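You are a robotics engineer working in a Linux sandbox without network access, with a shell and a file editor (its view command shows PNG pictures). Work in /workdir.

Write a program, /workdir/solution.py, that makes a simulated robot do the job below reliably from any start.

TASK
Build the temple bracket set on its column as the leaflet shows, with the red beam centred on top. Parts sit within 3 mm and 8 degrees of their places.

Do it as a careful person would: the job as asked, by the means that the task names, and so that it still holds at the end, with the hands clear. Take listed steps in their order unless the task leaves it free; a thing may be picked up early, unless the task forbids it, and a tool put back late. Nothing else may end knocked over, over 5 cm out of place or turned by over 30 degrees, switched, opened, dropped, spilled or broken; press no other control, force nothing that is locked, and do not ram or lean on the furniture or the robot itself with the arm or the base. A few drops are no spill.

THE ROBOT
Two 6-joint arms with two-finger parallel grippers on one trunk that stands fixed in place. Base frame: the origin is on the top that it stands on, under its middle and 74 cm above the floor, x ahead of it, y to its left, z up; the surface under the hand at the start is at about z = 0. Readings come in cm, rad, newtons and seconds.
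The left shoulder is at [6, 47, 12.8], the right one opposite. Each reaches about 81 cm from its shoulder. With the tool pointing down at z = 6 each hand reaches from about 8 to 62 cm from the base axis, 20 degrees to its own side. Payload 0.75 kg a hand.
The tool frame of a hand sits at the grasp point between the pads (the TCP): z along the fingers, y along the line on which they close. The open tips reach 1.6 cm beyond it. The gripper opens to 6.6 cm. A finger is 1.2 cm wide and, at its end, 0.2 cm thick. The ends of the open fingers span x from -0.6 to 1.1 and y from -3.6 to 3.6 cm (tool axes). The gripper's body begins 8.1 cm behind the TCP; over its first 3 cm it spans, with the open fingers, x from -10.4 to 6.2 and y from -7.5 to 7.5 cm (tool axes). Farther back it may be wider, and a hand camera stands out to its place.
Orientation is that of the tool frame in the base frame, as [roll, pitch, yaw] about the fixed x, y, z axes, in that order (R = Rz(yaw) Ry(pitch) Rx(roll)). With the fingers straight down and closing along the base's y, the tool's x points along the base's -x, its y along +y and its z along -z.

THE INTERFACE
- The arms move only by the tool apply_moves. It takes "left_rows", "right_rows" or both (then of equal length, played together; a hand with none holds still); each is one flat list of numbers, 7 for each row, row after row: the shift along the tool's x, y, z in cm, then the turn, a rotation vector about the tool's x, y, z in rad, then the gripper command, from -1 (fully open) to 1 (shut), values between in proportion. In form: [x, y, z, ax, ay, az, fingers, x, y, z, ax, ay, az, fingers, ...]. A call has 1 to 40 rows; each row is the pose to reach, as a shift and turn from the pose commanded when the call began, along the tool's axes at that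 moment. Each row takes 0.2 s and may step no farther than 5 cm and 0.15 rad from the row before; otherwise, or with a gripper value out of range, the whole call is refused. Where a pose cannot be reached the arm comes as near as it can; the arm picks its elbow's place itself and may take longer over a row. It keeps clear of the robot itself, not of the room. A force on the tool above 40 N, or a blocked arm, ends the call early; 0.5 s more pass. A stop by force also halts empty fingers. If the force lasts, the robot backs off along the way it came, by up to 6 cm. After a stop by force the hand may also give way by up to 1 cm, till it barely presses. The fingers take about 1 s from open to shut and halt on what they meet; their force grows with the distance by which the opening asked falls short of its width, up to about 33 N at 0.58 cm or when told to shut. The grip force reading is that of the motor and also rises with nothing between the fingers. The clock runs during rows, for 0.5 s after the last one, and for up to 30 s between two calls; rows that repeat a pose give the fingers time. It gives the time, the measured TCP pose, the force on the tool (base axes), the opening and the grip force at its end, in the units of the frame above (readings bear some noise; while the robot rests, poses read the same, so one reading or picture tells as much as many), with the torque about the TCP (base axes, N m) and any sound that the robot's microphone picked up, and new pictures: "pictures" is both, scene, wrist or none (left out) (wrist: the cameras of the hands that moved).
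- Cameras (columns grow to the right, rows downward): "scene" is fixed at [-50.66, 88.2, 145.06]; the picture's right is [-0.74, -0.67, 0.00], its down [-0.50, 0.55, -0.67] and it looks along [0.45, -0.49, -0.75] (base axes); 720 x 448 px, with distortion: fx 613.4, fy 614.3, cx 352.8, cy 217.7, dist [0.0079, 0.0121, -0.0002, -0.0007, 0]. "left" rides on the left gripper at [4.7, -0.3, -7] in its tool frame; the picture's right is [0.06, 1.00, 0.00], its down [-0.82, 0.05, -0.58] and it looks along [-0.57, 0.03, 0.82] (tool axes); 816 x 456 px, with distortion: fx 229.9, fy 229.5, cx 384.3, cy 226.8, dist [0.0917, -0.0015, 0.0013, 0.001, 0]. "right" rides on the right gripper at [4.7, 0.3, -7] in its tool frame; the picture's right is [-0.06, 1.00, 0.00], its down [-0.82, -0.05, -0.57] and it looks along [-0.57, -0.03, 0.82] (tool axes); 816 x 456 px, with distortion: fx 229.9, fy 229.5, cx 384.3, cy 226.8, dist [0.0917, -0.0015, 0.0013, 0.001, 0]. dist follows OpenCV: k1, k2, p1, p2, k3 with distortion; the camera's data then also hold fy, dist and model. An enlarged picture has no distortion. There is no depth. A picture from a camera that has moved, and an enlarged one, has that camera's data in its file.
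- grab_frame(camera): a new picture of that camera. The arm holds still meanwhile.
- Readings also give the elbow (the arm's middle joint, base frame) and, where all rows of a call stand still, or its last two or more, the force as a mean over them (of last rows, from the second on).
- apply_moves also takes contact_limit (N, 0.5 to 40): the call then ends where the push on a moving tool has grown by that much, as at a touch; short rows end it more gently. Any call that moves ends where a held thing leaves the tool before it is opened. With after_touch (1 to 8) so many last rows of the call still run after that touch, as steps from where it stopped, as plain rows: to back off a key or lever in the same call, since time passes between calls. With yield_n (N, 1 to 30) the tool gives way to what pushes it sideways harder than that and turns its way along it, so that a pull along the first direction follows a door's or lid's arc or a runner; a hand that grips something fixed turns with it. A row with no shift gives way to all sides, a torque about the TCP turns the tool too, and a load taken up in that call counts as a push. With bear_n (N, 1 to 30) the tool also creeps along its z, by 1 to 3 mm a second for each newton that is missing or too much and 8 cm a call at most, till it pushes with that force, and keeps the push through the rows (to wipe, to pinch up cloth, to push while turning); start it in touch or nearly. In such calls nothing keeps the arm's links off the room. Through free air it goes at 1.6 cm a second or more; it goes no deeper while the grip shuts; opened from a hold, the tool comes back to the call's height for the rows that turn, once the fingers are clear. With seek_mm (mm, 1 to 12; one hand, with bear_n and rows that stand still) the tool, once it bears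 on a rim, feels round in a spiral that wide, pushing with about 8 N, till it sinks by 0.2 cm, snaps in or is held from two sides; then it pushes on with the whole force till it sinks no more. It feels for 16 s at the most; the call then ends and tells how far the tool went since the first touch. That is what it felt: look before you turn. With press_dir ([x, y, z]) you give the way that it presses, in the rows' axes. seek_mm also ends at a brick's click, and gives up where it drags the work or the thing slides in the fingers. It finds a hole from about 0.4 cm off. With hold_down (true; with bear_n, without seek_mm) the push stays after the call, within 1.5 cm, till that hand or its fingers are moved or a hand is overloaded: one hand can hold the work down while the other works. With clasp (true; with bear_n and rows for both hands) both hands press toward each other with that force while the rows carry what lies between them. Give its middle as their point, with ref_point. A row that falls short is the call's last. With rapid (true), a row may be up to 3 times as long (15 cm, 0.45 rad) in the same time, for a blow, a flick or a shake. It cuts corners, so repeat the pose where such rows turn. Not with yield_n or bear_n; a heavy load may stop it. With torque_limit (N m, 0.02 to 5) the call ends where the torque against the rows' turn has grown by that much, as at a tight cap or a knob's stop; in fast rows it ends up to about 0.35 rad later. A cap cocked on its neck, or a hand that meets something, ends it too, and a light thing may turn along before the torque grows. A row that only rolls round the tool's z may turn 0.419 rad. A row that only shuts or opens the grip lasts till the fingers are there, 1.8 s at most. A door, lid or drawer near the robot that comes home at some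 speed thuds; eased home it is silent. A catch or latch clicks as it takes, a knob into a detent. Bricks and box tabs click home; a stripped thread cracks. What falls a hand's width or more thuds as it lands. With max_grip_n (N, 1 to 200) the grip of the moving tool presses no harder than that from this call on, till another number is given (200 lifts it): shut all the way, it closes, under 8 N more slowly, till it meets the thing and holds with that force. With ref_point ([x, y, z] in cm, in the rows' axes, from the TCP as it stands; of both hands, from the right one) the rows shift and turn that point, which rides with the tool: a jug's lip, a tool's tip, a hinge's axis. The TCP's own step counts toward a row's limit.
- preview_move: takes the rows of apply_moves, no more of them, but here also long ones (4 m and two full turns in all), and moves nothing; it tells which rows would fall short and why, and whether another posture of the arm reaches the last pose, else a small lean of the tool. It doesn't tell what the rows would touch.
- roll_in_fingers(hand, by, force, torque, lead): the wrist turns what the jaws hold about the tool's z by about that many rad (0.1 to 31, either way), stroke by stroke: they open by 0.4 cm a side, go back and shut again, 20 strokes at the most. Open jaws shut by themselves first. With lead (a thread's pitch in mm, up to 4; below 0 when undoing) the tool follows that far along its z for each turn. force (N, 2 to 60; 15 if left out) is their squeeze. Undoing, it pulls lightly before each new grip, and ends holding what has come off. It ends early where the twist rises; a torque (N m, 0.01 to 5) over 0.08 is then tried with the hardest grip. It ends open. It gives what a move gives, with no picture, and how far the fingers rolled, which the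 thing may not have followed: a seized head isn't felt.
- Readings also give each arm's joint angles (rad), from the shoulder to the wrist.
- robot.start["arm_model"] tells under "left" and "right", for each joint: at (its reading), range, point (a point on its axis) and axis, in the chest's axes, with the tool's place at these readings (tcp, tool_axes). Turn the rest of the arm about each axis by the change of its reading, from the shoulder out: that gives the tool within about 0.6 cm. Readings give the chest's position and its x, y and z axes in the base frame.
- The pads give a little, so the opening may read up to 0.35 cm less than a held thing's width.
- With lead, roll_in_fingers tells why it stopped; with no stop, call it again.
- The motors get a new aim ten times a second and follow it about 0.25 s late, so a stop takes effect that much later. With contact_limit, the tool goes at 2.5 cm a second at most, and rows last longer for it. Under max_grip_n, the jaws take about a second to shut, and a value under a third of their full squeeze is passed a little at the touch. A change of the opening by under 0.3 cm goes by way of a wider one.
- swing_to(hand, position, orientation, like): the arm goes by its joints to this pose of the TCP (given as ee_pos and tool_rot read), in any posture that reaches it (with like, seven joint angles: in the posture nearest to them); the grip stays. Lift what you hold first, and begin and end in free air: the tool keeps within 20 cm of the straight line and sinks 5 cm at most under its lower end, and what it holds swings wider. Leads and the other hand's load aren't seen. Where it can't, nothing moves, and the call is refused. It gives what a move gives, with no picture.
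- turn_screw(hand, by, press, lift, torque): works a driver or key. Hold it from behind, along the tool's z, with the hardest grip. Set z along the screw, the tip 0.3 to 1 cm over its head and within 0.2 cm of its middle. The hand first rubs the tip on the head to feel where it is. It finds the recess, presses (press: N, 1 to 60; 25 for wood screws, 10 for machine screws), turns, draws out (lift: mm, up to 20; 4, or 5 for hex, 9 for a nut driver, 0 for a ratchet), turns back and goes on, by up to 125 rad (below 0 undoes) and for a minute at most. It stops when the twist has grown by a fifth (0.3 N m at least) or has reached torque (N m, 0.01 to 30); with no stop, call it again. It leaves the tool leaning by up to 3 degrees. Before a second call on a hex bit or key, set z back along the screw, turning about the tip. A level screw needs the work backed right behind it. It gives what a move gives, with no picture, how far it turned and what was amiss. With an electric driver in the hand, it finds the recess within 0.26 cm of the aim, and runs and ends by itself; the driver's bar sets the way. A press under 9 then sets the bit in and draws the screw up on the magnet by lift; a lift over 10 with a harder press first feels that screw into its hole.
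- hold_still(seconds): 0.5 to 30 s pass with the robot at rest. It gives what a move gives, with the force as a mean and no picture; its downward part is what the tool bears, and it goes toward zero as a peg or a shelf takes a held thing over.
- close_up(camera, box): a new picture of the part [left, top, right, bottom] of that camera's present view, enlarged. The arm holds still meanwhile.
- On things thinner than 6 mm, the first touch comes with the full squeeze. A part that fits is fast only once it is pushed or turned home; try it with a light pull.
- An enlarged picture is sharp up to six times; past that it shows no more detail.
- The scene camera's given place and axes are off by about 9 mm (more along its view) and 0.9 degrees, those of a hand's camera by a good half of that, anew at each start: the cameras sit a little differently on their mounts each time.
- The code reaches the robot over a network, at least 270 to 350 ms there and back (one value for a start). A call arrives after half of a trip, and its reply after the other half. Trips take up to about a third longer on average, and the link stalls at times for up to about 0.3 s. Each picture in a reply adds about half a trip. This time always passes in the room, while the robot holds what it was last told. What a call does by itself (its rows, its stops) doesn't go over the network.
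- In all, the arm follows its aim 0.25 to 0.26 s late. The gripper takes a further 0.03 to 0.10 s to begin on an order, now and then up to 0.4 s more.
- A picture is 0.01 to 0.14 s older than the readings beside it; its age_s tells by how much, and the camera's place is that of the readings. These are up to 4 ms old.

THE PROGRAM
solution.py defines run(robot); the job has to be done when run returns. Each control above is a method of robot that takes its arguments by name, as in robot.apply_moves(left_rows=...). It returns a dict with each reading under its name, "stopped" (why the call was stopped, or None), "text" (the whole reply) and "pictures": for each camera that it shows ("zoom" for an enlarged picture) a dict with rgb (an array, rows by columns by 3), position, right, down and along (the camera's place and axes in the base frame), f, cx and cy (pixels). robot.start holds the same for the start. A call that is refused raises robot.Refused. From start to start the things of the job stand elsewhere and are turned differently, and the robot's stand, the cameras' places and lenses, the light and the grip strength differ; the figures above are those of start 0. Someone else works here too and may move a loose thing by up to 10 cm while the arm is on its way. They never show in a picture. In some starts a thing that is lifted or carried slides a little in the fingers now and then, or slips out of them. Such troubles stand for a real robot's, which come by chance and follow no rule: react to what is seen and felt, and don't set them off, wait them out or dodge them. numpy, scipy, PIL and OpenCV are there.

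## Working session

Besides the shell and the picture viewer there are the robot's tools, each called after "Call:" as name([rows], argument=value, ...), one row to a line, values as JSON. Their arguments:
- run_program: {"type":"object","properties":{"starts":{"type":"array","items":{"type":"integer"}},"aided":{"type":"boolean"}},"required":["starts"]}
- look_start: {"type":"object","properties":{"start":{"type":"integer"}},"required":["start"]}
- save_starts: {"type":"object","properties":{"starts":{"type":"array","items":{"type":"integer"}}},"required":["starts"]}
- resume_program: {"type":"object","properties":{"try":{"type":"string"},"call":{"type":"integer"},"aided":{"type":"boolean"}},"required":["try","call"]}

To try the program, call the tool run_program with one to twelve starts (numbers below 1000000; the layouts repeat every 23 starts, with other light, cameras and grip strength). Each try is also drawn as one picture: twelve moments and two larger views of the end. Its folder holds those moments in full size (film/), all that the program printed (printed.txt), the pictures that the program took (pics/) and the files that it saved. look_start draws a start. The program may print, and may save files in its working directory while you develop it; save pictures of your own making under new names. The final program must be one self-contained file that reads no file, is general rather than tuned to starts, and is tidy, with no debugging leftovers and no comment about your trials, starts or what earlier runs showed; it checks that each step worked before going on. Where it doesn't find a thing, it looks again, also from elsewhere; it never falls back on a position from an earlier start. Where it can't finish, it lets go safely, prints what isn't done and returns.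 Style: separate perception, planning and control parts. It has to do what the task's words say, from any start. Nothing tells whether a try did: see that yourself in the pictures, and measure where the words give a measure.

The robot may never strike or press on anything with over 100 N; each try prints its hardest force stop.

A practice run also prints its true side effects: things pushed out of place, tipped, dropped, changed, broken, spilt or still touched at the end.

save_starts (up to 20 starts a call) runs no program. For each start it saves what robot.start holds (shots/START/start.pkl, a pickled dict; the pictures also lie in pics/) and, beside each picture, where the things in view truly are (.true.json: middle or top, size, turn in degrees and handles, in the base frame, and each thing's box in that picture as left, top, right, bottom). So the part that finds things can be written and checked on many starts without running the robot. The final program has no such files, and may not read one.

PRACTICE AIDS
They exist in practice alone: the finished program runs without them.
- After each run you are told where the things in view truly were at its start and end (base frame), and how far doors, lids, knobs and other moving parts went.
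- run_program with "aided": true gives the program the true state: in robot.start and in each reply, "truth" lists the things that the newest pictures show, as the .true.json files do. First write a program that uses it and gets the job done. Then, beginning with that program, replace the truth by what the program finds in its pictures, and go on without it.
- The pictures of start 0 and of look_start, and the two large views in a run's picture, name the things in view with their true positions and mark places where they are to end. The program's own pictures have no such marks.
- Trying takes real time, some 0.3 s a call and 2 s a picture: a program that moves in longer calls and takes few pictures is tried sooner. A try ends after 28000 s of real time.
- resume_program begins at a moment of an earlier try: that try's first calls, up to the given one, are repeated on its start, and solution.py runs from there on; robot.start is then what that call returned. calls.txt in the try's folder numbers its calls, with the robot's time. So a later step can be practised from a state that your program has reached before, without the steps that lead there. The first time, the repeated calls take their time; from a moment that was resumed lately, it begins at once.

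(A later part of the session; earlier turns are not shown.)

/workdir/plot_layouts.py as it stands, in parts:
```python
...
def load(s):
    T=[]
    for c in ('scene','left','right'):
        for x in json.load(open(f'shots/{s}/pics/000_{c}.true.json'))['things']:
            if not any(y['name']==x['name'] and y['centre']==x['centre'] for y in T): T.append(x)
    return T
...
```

View /workdir/runs/050_start280/film.png

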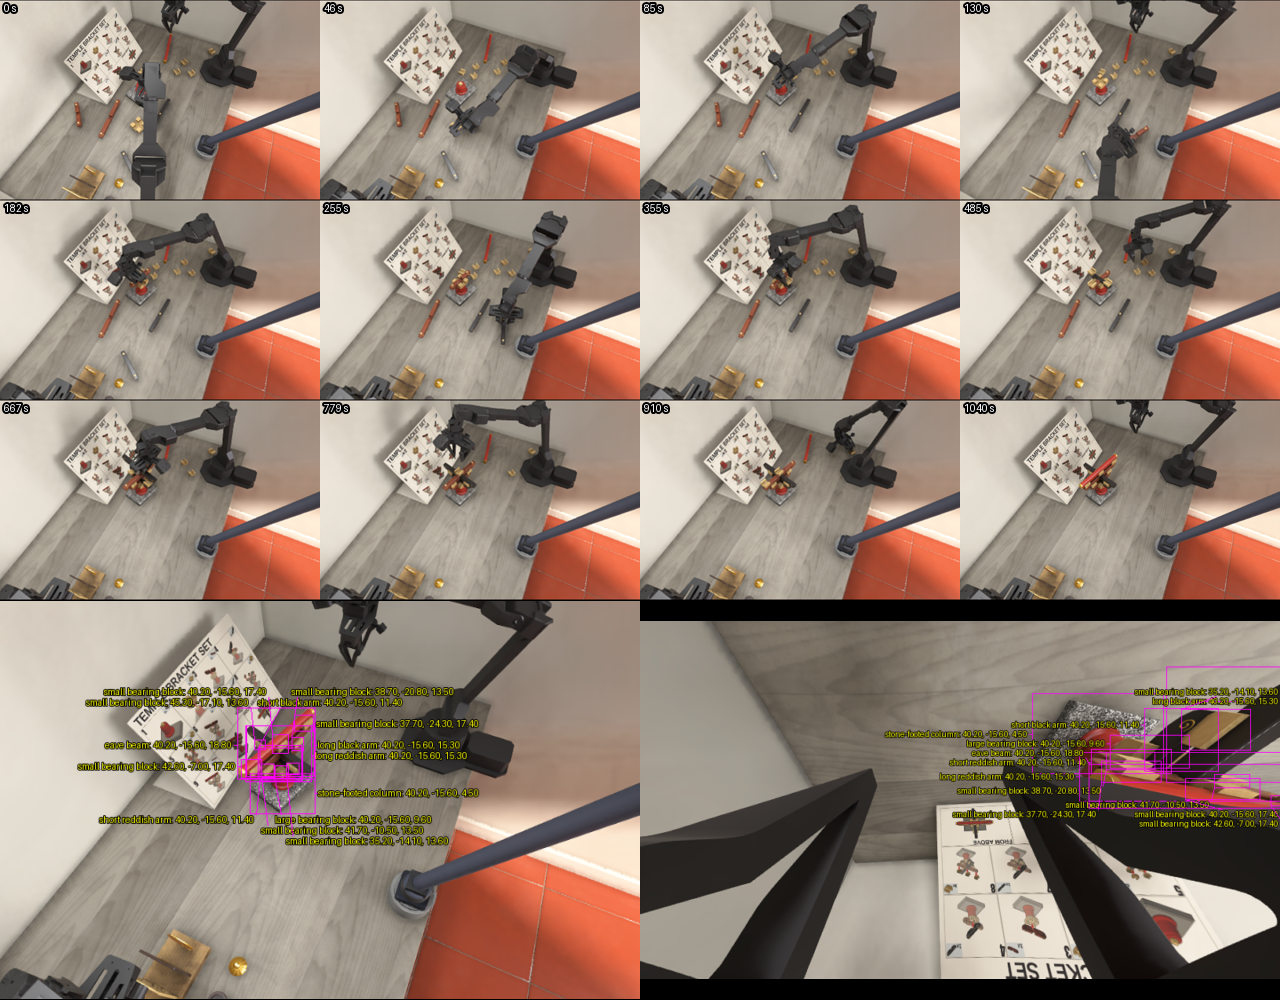

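View /workdir/runs/050_start277/film.png

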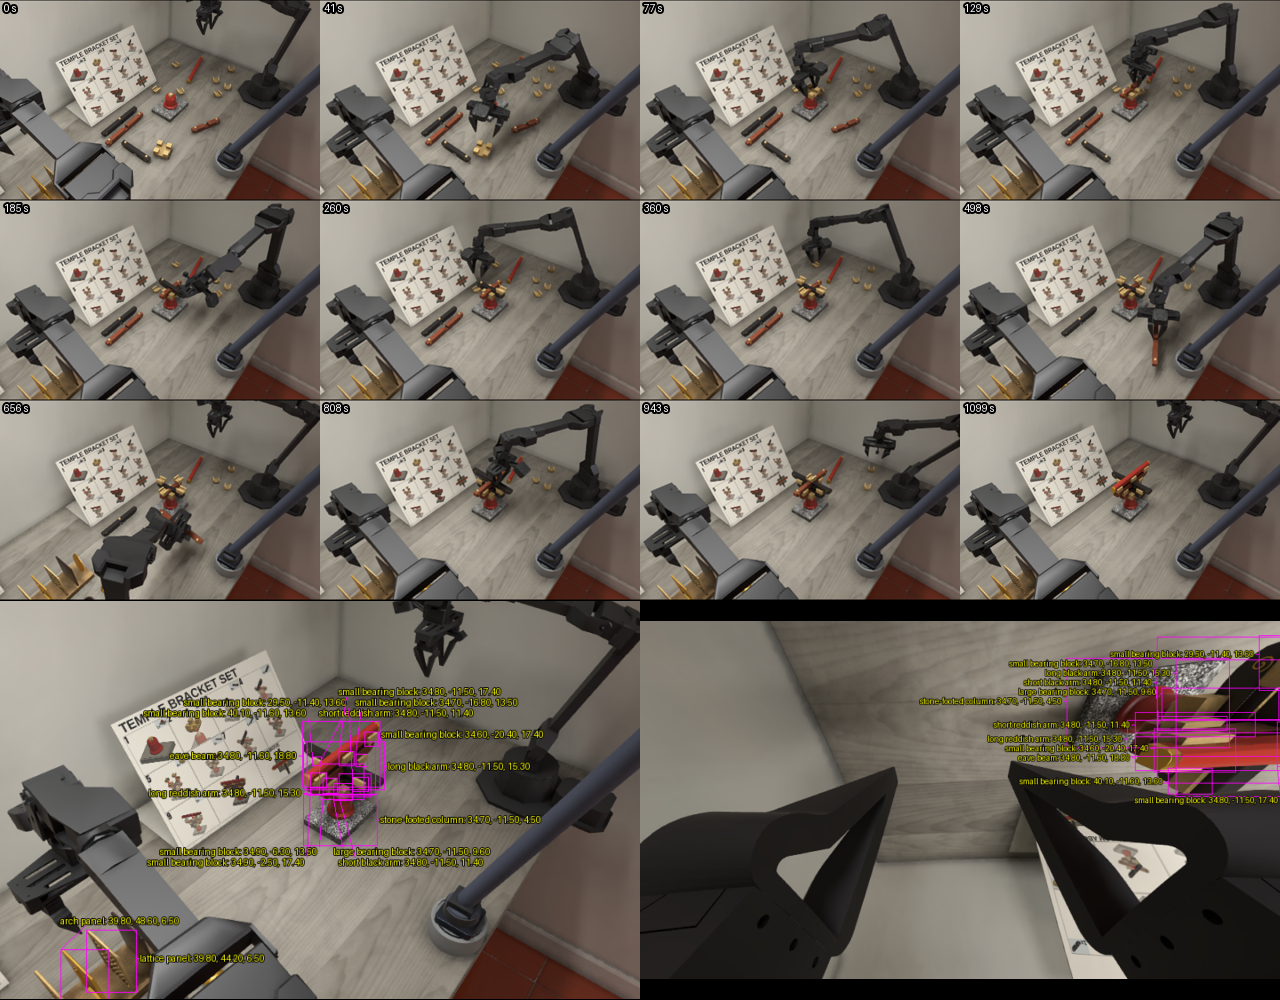

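```bash
cd /workdir && export OMP_NUM_THREADS=1 OPENBLAS_NUM_THREADS=1 && python3 - <<'EOF'
import json,glob,numpy as np
for f in glob.glob('shots/20/**/*scene*.true.json',recursive=True)[:1]:
    d=json.load(open(f));d=d if isinstance(d,list) else d.get('things',d)
    print([t for t in d if 'column' in t['name']])
# what the rounded figures allow, with the long reddish arm, its blocks and the beam held together by their joints
g=np.random.default_rng(0);N=6000000
c=np.array([31.7,-11.8])+g.uniform(-.05,.05,(N,2));cw=np.radians(-20+g.uniform(-.5,.5,N))
a=np.array([31.6,-11.6])+g.uniform(-.05,.05,(N,2));aw=np.radians(-20+g.uniform(-.5,.5,N))
u=lambda w:np.c_[np.cos(w),np.sin(w)]
for P in (9.0,9.04):
    b1=a+P*u(aw)+g.uniform(-.05,.05,(N,2));b2=a-P*u(aw)+g.uniform(-.05,.05,(N,2))
    ok=(abs(b1-[40.0,-14.6])<.05).all(1)&(abs(b2-[23.1,-8.6])<.05).all(1)
    e=np.maximum(np.linalg.norm(b1-c-P*u(cw),axis=1),np.linalg.norm(b2-c+P*u(cw),axis=1))[ok]*10
    print(P,ok.sum(),np.percentile(e,[5,50,95]).round(1),(e>3).mean().round(2))
EOF
sed -n 1,68p src/b_kit.py; sed -n '/^STEPS/,$p' src/b_kit.py; cat truth45.txt; for d in runs/045_* runs/049_* runs/047*; do echo $d $(grep -E "INSPECT (1|2|8|10|11|12|13) " $d/log.txt | awk '{print $4":"$6,$7}' | tr -d '[' | tr '\n' ' '); done
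```

```text
[{'name': 'stone-footed column', 'centre': [31.7, -11.8, 4.5], 'size': [14.0, 10.4, 9.0], 'yaw': -20.0, 'tilt': 0, 'foot_top_z': [0.0, 9.0], 'box': [341, 184, 424, 253]}]
9.0 192787 [2.2 3.  3.8] 0.49
9.04 16180 [2.4 3.1 3.9] 0.63
# ======================================================================
# The kit. A part's origin is the middle of its underside, and its x axis
# runs along its length or its channel.
# ======================================================================

COLUMN_TOP = 7.8
LARGE_FLOOR = 2.0
SMALL_FLOOR = 1.3
ARM_HEIGHT = 2.6
INNER_PEG = 5.34
OUTER_PEG = 9.04
FOOT = np.array([7.02, 5.22, 1.75])


def column_shape():
    return Shape([
        Solid(cuboid((-FOOT[0], FOOT[0]), (-FOOT[1], FOOT[1]), (0, FOOT[2])), STONE),
        Solid(round_taper([(2.8, FOOT[2]), (3.2, 2.64), (2.95, 2.82)]), RED),
        Solid(round_taper([(2.42, 2.7), (2.42, 6.92), (2.12, COLUMN_TOP)]), RED),
        Solid(square_taper([(0.8, COLUMN_TOP), (0.8, 8.65), (0.7, 9.0)]), WOOD)])


def large_block_shape():
    ears = [Solid(cuboid((i * 0.96, i * 2.85), (j * 0.96, j * 2.85), (LARGE_FLOOR, 3.5)), WOOD)
            for i in (-1, 1) for j in (-1, 1)]
    levels = [(2.1, 0), (2.5, 0.63), (2.85, 1.37), (2.85, LARGE_FLOOR)]
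    return Shape([Solid(square_taper(levels), WOOD)] + ears)


def small_block_shape():
    ears = [Solid(cuboid((-1.55, 1.55), (j * 0.96, j * 1.55), (SMALL_FLOOR, 2.3)), WOOD)
            for j in (-1, 1)]
    levels = [(1.18, 0), (1.55, 0.76), (1.55, SMALL_FLOOR)]
    return Shape([Solid(square_taper(levels), WOOD)] + ears)


def arm_shape(half_length, material, pegs):
    """Reddish arms are notched from above, black ones from below."""
    def rim(x, z, chamfer):
        narrow = 0.9 - abs(chamfer)
        return cuboid([x], (-narrow, narrow), [z]) + cuboid([x], (-0.9, 0.9), [z + chamfer])

    notch, chamfer = 0.95, 0.15
    underside = [(notch, 0)] + [(half_length - back, z) for back, z in
                                [(3, 0), (1.85, 0.07), (0.9, 0.36), (0.3, 0.8), (0, 1.4)]]
    solids = [Solid(sum((rim(i * x, z, chamfer) + rim(i * x, ARM_HEIGHT, -chamfer)
                         for x, z in underside), []), material) for i in (-1, 1)]
    outer = (0, chamfer) if material == REDDISH else (ARM_HEIGHT, -chamfer)
    bridge = sum((rim(x, *outer) + rim(x, ARM_HEIGHT / 2, 0) for x in (-notch, notch)), [])
    peg = [(0.4, ARM_HEIGHT), (0.4, ARM_HEIGHT + 0.38), (0.28, ARM_HEIGHT + 0.6)]
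    return Shape(solids + [Solid(bridge, material)] + [Solid(square_taper(peg, x), WOOD) for x in pegs])


def beam_shape():
    profile = [(0.77, 0), (0.895, 0.12), (0.895, 1.75), (0.64, 2.22), (0.28, 2.41)]
    return Shape([
        Solid([point for y, z in profile for point in cuboid(span, (-y, y), [z])], material)
        for span, material in [((-11.33, 11.33), RED), ((-12, -11.33), GOLD), ((11.33, 12), GOLD)]])


@dataclass(eq=False)
class Kind:
    name: str
    shape: Shape
    material: int
    period: float = np.pi  # the turn after which it looks the same
    falls: tuple = ((np.pi / 2, 0, 0),)  # the turns after which it lies still when it has fallen over

STEPS = leaflet_steps()


def finger_shape(side):
    """A finger as the hand's camera sees it, from its pad. Only its end is known exactly."""
    def section(z, back, front, inner, outer):
        return [(back, side * inner, z), (back, side * outer, z),
                (front, side * inner, z), (front, side * outer, z)]

    middle = section(-1, -1.155, 1.22, 0.25, 1.34)
    return Shape([
        Solid(section(1.5, -0.25, 0.75, 0, 0.16) + middle, BLACK),
        Solid(section(-1, -1.25, 1.3, 0.15, 1.45) + section(-6.5, -3.5, 2.7, 0.6, 4.2))])


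FINGERS = {side: finger_shape(side) for side in (-1, 1)}

# The hand behind the fingers: rail, wrist, camera bracket and camera.
HAND_BOXES = [((-2, 2), (-7.6, 7.6), (-10.3, -7.3)), ((-3.6, 3), (-3, 3), (-22, -10.3)),
              ((-11.2, -3.6), (-2.2, 2.2), (-14.4, -10.4)), ((2, 6.3), (-1, 1), (-9.4, -7.2))]


243 18.1 -8.0 -27 : 18.1 -8.1 18.2 -8.1 18.1 -8.1 18.1 -8.2 18.1 -8.2 | 10.1 -4.1 18.1 -8.2 26.1 -12.3 | 18.2 -8.3
246 32.9 -10.7 -84 : 32.9 -10.7 32.9 -10.7 32.8 -10.7 32.9 -10.7 32.9 -10.7 | 32.9 -10.7 32.0 -1.8 33.9 -19.7 | 32.9 -10.8
247 31.9 -6.3 -33 : 31.9 -6.3 31.9 -6.3 31.9 -6.4 31.9 -6.4 31.9 -6.4 | 24.3 -1.6 31.9 -6.4 39.5 -11.2 | 32.1 -6.5
248 41.4 -18.6 -93 : 41.4 -18.6 41.4 -18.6 41.4 -18.6 41.4 -18.6 41.4 -18.6 | 41.9 -9.6 40.9 -27.6 41.4 -18.5 | 41.4 -18.6
249 37.7 -17.3 81 : 37.7 -17.3 37.7 -17.4 37.7 -17.3 37.7 -17.3 37.7 -17.3 | 39.0 -8.4 37.7 -17.3 36.4 -26.2 | 37.7 -17.2
250 31.7 -11.8 -20 : 31.7 -11.8 31.7 -11.9 31.7 -11.8 31.7 -11.8 31.7 -11.8 | 40.1 -14.9 23.2 -8.8 31.7 -11.9 | 31.8 -11.9
251 40.9 -9.6 79 : 41.0 -9.7 41.0 -9.7 41.0 -9.7 41.0 -9.8 41.0 -9.8 | 41.0 -9.8 42.6 -0.9 39.4 -18.6 | 41.0 -9.7
252 44.8 -10.1 -82 : 44.9 -10.1 44.8 -10.0 44.9 -10.0 44.8 -10.0 44.8 -10.0 | 46.1 -18.9 44.8 -10.0 43.6 -1.1 | 44.8 -10.0
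253 30.9 -8.9 -11 : 30.9 -9.0 30.9 -9.0 30.9 -9.0 30.9 -9.0 30.9 -9.0 | 39.7 -10.7 30.9 -9.0 22.1 -7.3 | 31.0 -9.1
254 34.7 -11.5 -91 : 34.7 -11.5 34.8 -11.5 34.8 -11.5 34.8 -11.5 34.8 -11.5 | 34.6 -20.4 34.8 -11.5 34.9 -2.4 | 34.7 -11.5
255 38.2 -31.9 92 : 38.2 -31.9 38.2 -31.8 38.2 -31.8 38.2 -31.7 38.2 -31.8 | 38.3 -31.7 38.5 -40.7 37.9 -22.7 | 38.2 -31.8
256 37.1 -4.9 -86 : 37.1 -4.8 37.0 -4.9 37.1 -4.9 37.1 -5.0 37.1 -5.0 | 37.1 -5.0 37.7 -13.9 36.5 3.9 | 37.1 -4.9
257 40.2 -15.6 -106 : 40.3 -15.6 40.3 -15.5 40.2 -15.5 40.3 -15.6 40.3 -15.6 | 40.3 -15.5 42.7 -6.9 37.8 -24.2 | 40.2 -15.5
runs/045_start246 1:-0.03 0.01 2:-0.01 -0.00 8:0.04 -0.01 10:-0.06 -0.14 11:-0.14 -0.22 12:0.06 0.03 13:-0.12 0.01
runs/045_start247 1:0.06 -0.01 2:0.10 -0.00 8:-0.06 0.02 10:0.08 0.04 11:0.03 0.23 12:0.08 -0.21 13:-0.11 0.01
runs/045_start248 1:-0.03 0.02 2:-0.03 -0.03 8:-0.04 0.04 10:-0.01 0.04 11:-0.03 -0.02 12:-0.02 0.04 13:-0.02 0.01
runs/045_start249 1:-0.03 0.04 2:0.02 0.06 8:-0.04 0.02 10:-0.01 -0.04 11:-0.14 -0.08 12:-0.02 -0.09 13:0.04 0.03
runs/045_start250 1:0.01 -0.01 2:-0.00 -0.04 8:-0.08 -0.03 10:-0.08 -0.04 11:-0.01 -0.08 12:-0.03 -0.03 13:-0.07 0.03
runs/045_start251 1:0.01 0.06 2:-0.09 0.05 8:0.07 0.02 10:-0.10 -0.02 11:-0.07 0.01 12:-0.11 -0.04 13:0.07 0.08
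runs/045_start252 1:0.00 0.02 2:0.05 0.02 8:-0.06 -0.03 10:0.02 -0.04 11:0.02 0.06 12:0.13 -0.03 13:0.10 0.04
runs/045_start253 1:0.01 -0.04 2:-0.03 -0.05 8:-0.02 -0.07 10:-0.02 -0.10 11:-0.03 -0.16 12:-0.01 -0.12 13:-0.10 0.02
runs/045_start254 1:0.00 0.01 2:-0.05 -0.07 8:0.15 -0.06 10:0.05 -0.05 11:-0.01 -0.06 12:0.09 -0.25 13:0.01 -0.00
runs/045_start255 1:-0.01 0.03 2:0.02 0.06 8:0.08 0.01 10:0.12 -0.05 11:-0.03 -0.10 12:0.05 -0.00 13:0.03 -0.03
runs/045_start256 1:0.01 0.02 2:0.06 0.09 8:-0.05 0.09 10:-0.00 0.08 11:-0.13 -0.01 12:-0.09 -0.01 13:-0.10 0.00
runs/045_start257 1:-0.03 0.03 2:-0.05 0.04 8:-0.05 0.06 10:0.06 -0.04 11:-0.06 -0.00 12:0.08 -0.10 13:0.02 0.06
runs/049_start260 1:-0.00 -0.00 2:-0.02 0.06 8:0.01 -0.01 10:0.10 0.01 11:0.02 -0.09 12:0.10 0.17 13:0.04 -0.02
runs/049_start268 1:-0.02 -0.04 2:-0.06 0.02 8:-0.09 0.06 10:0.01 -0.14 11:-0.14 0.09 12:-0.04 -0.21 13:-0.09 -0.03
runs/047_start270 1:0.07 0.04 2:-0.07 -0.00 8:0.06 -0.01 10:0.09 0.02 11:0.15 0.19 12:0.09 -0.17 13:-0.05 0.01
```

```bash
cd /workdir && sed -n '1,/^class Builder/p' src/j_build.py
```

```text
# ======================================================================
# Control: the job
# ======================================================================

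REST = {"left": pose((34, 44, 26), DOWN), "right": pose((32, -42, 27), DOWN)}
LOOKOUTS = [np.array([x, y, 2.5]) for y in (24, 4, -16, -36, -58) for x in (20, 42)]

STRADDLING = np.array([0.04, 0.04, 0.06, 0.02, 0.02, 0.015])  # how closely the pads are steered
MOST_ACTIONS, MOST_SETBACKS = 36, 10  # for one step


def within_reach(arm, tool):
    """The pose, drawn in toward the shoulder if the arm cannot stretch so far."""
    inward = (SHOULDER[arm.side] - tool[:3, 3]) * (1, 1, 0)
    for _ in range(60):
        tool = shifted(tool, 0.3 * inward / length(inward) * (stretch(arm.side, arm.reading_for(tool)) > 59.7))
    return tool


class Joining:
    """Guides a held part into its seat by sight.

    Wood grips wood so well that a part moved sideways under load drags the others over.
    So a part that stands on something is lifted, lined up anew and lowered again.
    """

    # Offsets from its course at which the part is tried in turn.
    probes = [(0, 0)] * 3 + [(0.15, 0), (-0.15, 0), (0, 0.12), (0, -0.12), (0.3, 0), (-0.3, 0)]

    def __init__(self, bench, arm, step, choice):
        self.bench, self.arm, self.step, self.choice = bench, arm, step, choice
        self.part = arm.held
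        self.span = np.clip(self.part.shape.high[0], 2.5, 6)
        self.tolerance = np.r_[0.02, 0.02, 0.06, np.array([0.06, 0.06, 0.025]) / self.span]
        self.truing = False
        self.free_error = None  # the hand's error before the part has touched anything
        self.brushes = 0  # how often the structure has moved while the part should have hung free

    def seat(self):
        seated = self.bench.seated
        frame = seated[0].pose @ self.step.place if self.truing else seat_of(self.step, seated)
        return alike_poses(self.step.kind, frame)[self.choice]

    def offset(self):
        return offset_from(self.part.pose, self.seat())

    def height(self):
        return self.offset()[2]

    def course(self, height):
        """The part's pose over its seat on the way in."""
        return pose(height * UP)

    def above(self, height, probe=(0, 0)):
        return self.seat() @ shifted(self.course(height), (*probe, 0)) @ inverse(self.part.local)

    def miss(self, level, probe):
        """How far off its course the part would get to a level if the shoulder lowered it now."""
        offset = offset_from(self.arm.heaved(self.part.pose, level - self.height()), self.seat())
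        return np.abs(offset[:2] - self.course(level)[:2, 3] - probe) + (0, self.span * abs(offset[5]) / 3)

    def observe(self):
        if not self.bench.sight_structure(self.arm, self.part, *grip_plays(self.part), self.free_error):
            raise Setback(f"the {self.part.kind.name} and its seat do not show clearly")

    def nudge(self, target, tries=1):
        self.arm.nudge(target, self.part.local[:3, 3], self.tolerance, tries)
        self.observe()

    def line_up(self, level, probe):
        for allowed in np.arange(0.05, 0.13, 0.012):
            before = self.bench.side_view
            self.nudge(self.arm.heaved(self.above(level, probe), 0.35), 4)
            self.brushes += self.bench.tipped_since(before, self.part)
            if self.brushes > 2:
                raise Setback(f"the {self.part.kind.name} keeps brushing the structure")
            if self.miss(level, probe).max() < allowed and self.height() > level + 0.1:
                break

    def heave_to(self, height):
        way = np.sign(height - self.height())
        for _ in range(3):
            if way * (height - self.height()) > 0.07:
                self.arm.heave(height - self.height())
        self.observe()

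    def dips_past(self, level):
        """Lowers the part past a level. If it stands on something there, it is lifted off again."""
        untouched = self.bench.side_view
        self.heave_to(level - 0.42)
        on_peg = self.part.kind is SMALL_BLOCK and self.bench.tipped_since(untouched, self.part)
        if self.height() < level - 0.2 and not on_peg:
            return True
        self.heave_to(level + 0.4)
        return False

    def get_past(self, level):
        for probe in self.probes:
            self.line_up(level, probe)
            if self.dips_past(level):
                return
        raise Setback(f"the {self.part.kind.name} does not go in")

    def engage(self):
        self.get_past(self.step.entry)

    def lower(self):
        """Goes down until the part is home or stands on something."""
        before = np.inf
        while 0.28 < self.height() < before - 0.15:
            before = self.height()
            self.nudge(self.above(max(before - 0.55, 0.1)))
        return self.height() < 0.45

    def true_up(self):
        """Brings a seated long part into line with the column; the parts below follow within their play."""
        self.truing = True
        for allowed in np.arange(0.08, 0.15, 0.012):
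            along, aside, _, _, _, turn = np.abs(self.offset())
            if max(1.3 * along, aside + 0.7 * self.part.shape.high[0] * turn) > allowed or self.height() > 0.35:
                self.nudge(self.above(0.15))

    def approach(self):
        arm, height = self.arm, self.step.entry + 1.1
        self.observe()
        for _ in range(3):
            if stretch(arm.side, arm.reading_for(self.above(self.step.entry))) > 59.9:
                raise Setback(f"the {arm.side} arm cannot reach the seat with this grip")
            arm.slide_to(self.above(height))
            self.observe()
            if unlikeness(arm.tool.pose, self.above(height)) < 0.9:
                break
        self.free_error = arm.error

    def join(self):
        self.approach()
        self.engage()
        for _ in range(4):
            if self.lower():
                return self.true_up() if self.part.kind.material != WOOD else None
            self.get_past(self.height() + 0.05)
        raise Setback(f"the {self.part.kind.name} does not go home")


class Lapping(Joining):
    """Joins a black arm to a reddish one. Their notches fit too closely to meet by sight alone.

    So the black arm first enters the notch below with its full section, which lines the two up.
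    Tilted a little, it then slides along until the lower cheek of its own notch catches.
    """

    def __init__(self, *arguments):
        super().__init__(*arguments)
        self.toward_hand = hand_end(self.arm.grasp())
        self.notch = np.zeros(2)  # where the reddish arm's notch lies while nothing drags at it

    def course(self, height):
        drift = self.notch * (ramp(height, 0.4, 0.9), ramp(height, 1.8, 2.3))
        return shifted(lap_course(self.toward_hand, height), (*drift, 0))

    def miss(self, level, probe):
        return super().miss(level, probe) * (0.5 if level > 2 else 1, 1)

    def observe(self):
        super().observe()
        reddish = self.bench.seated[STEPS.index(self.step) - 1].pose
        along, _, depth = carry(inverse(self.part.pose) @ reddish, ARM_HEIGHT / 2 * UP)
        if self.height() > 1.4:
            self.notch = np.clip(offset_from(reddish, self.seat())[:2], (-0.12, -0.5), (0.12, 0.5))
        elif depth > 0.3:  # the notches have met, which tells where the part lies in the fingers
            self.part.local = self.part.expected = self.part.local @ pose((along - np.clip(along, -0.08, 0.08), 0, 0))

    def hover(self, height):
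        self.nudge(self.above(height + 0.3), 2)
        for allowed in (0.05, 0.06, 0.08):
            for _ in range(6):
                if abs(height - self.height()) > 0.04:
                    self.arm.heave(0.8 * (height - self.height()))
            self.observe()
            if abs(height - self.height()) < allowed:
                break

    def slide_to_cheek(self):
        shift = self.notch[0] - 0.15 * self.toward_hand - self.offset()[0]
        self.arm.nudge(shifted(self.arm.tool.pose, shift * self.seat()[:3, 0]), self.part.local[:3, 3],
                       np.array([0.04, 0.04, 0.02, 0.03, 0.03, 0.015]), 3)

    def engage(self):
        for higher in (0, 0, 0.1, -0.1, 0.05, -0.05, 0.18, -0.18):
            self.get_past(ARM_HEIGHT - 0.1)
            self.hover(ARM_HEIGHT / 2 + higher)
            self.slide_to_cheek()
            if self.dips_past(ARM_HEIGHT / 2 - 0.1):
                return
            self.heave_to(ARM_HEIGHT + 0.2)
        raise Setback(f"the {self.part.kind.name} does not go in")


class Builder:
```

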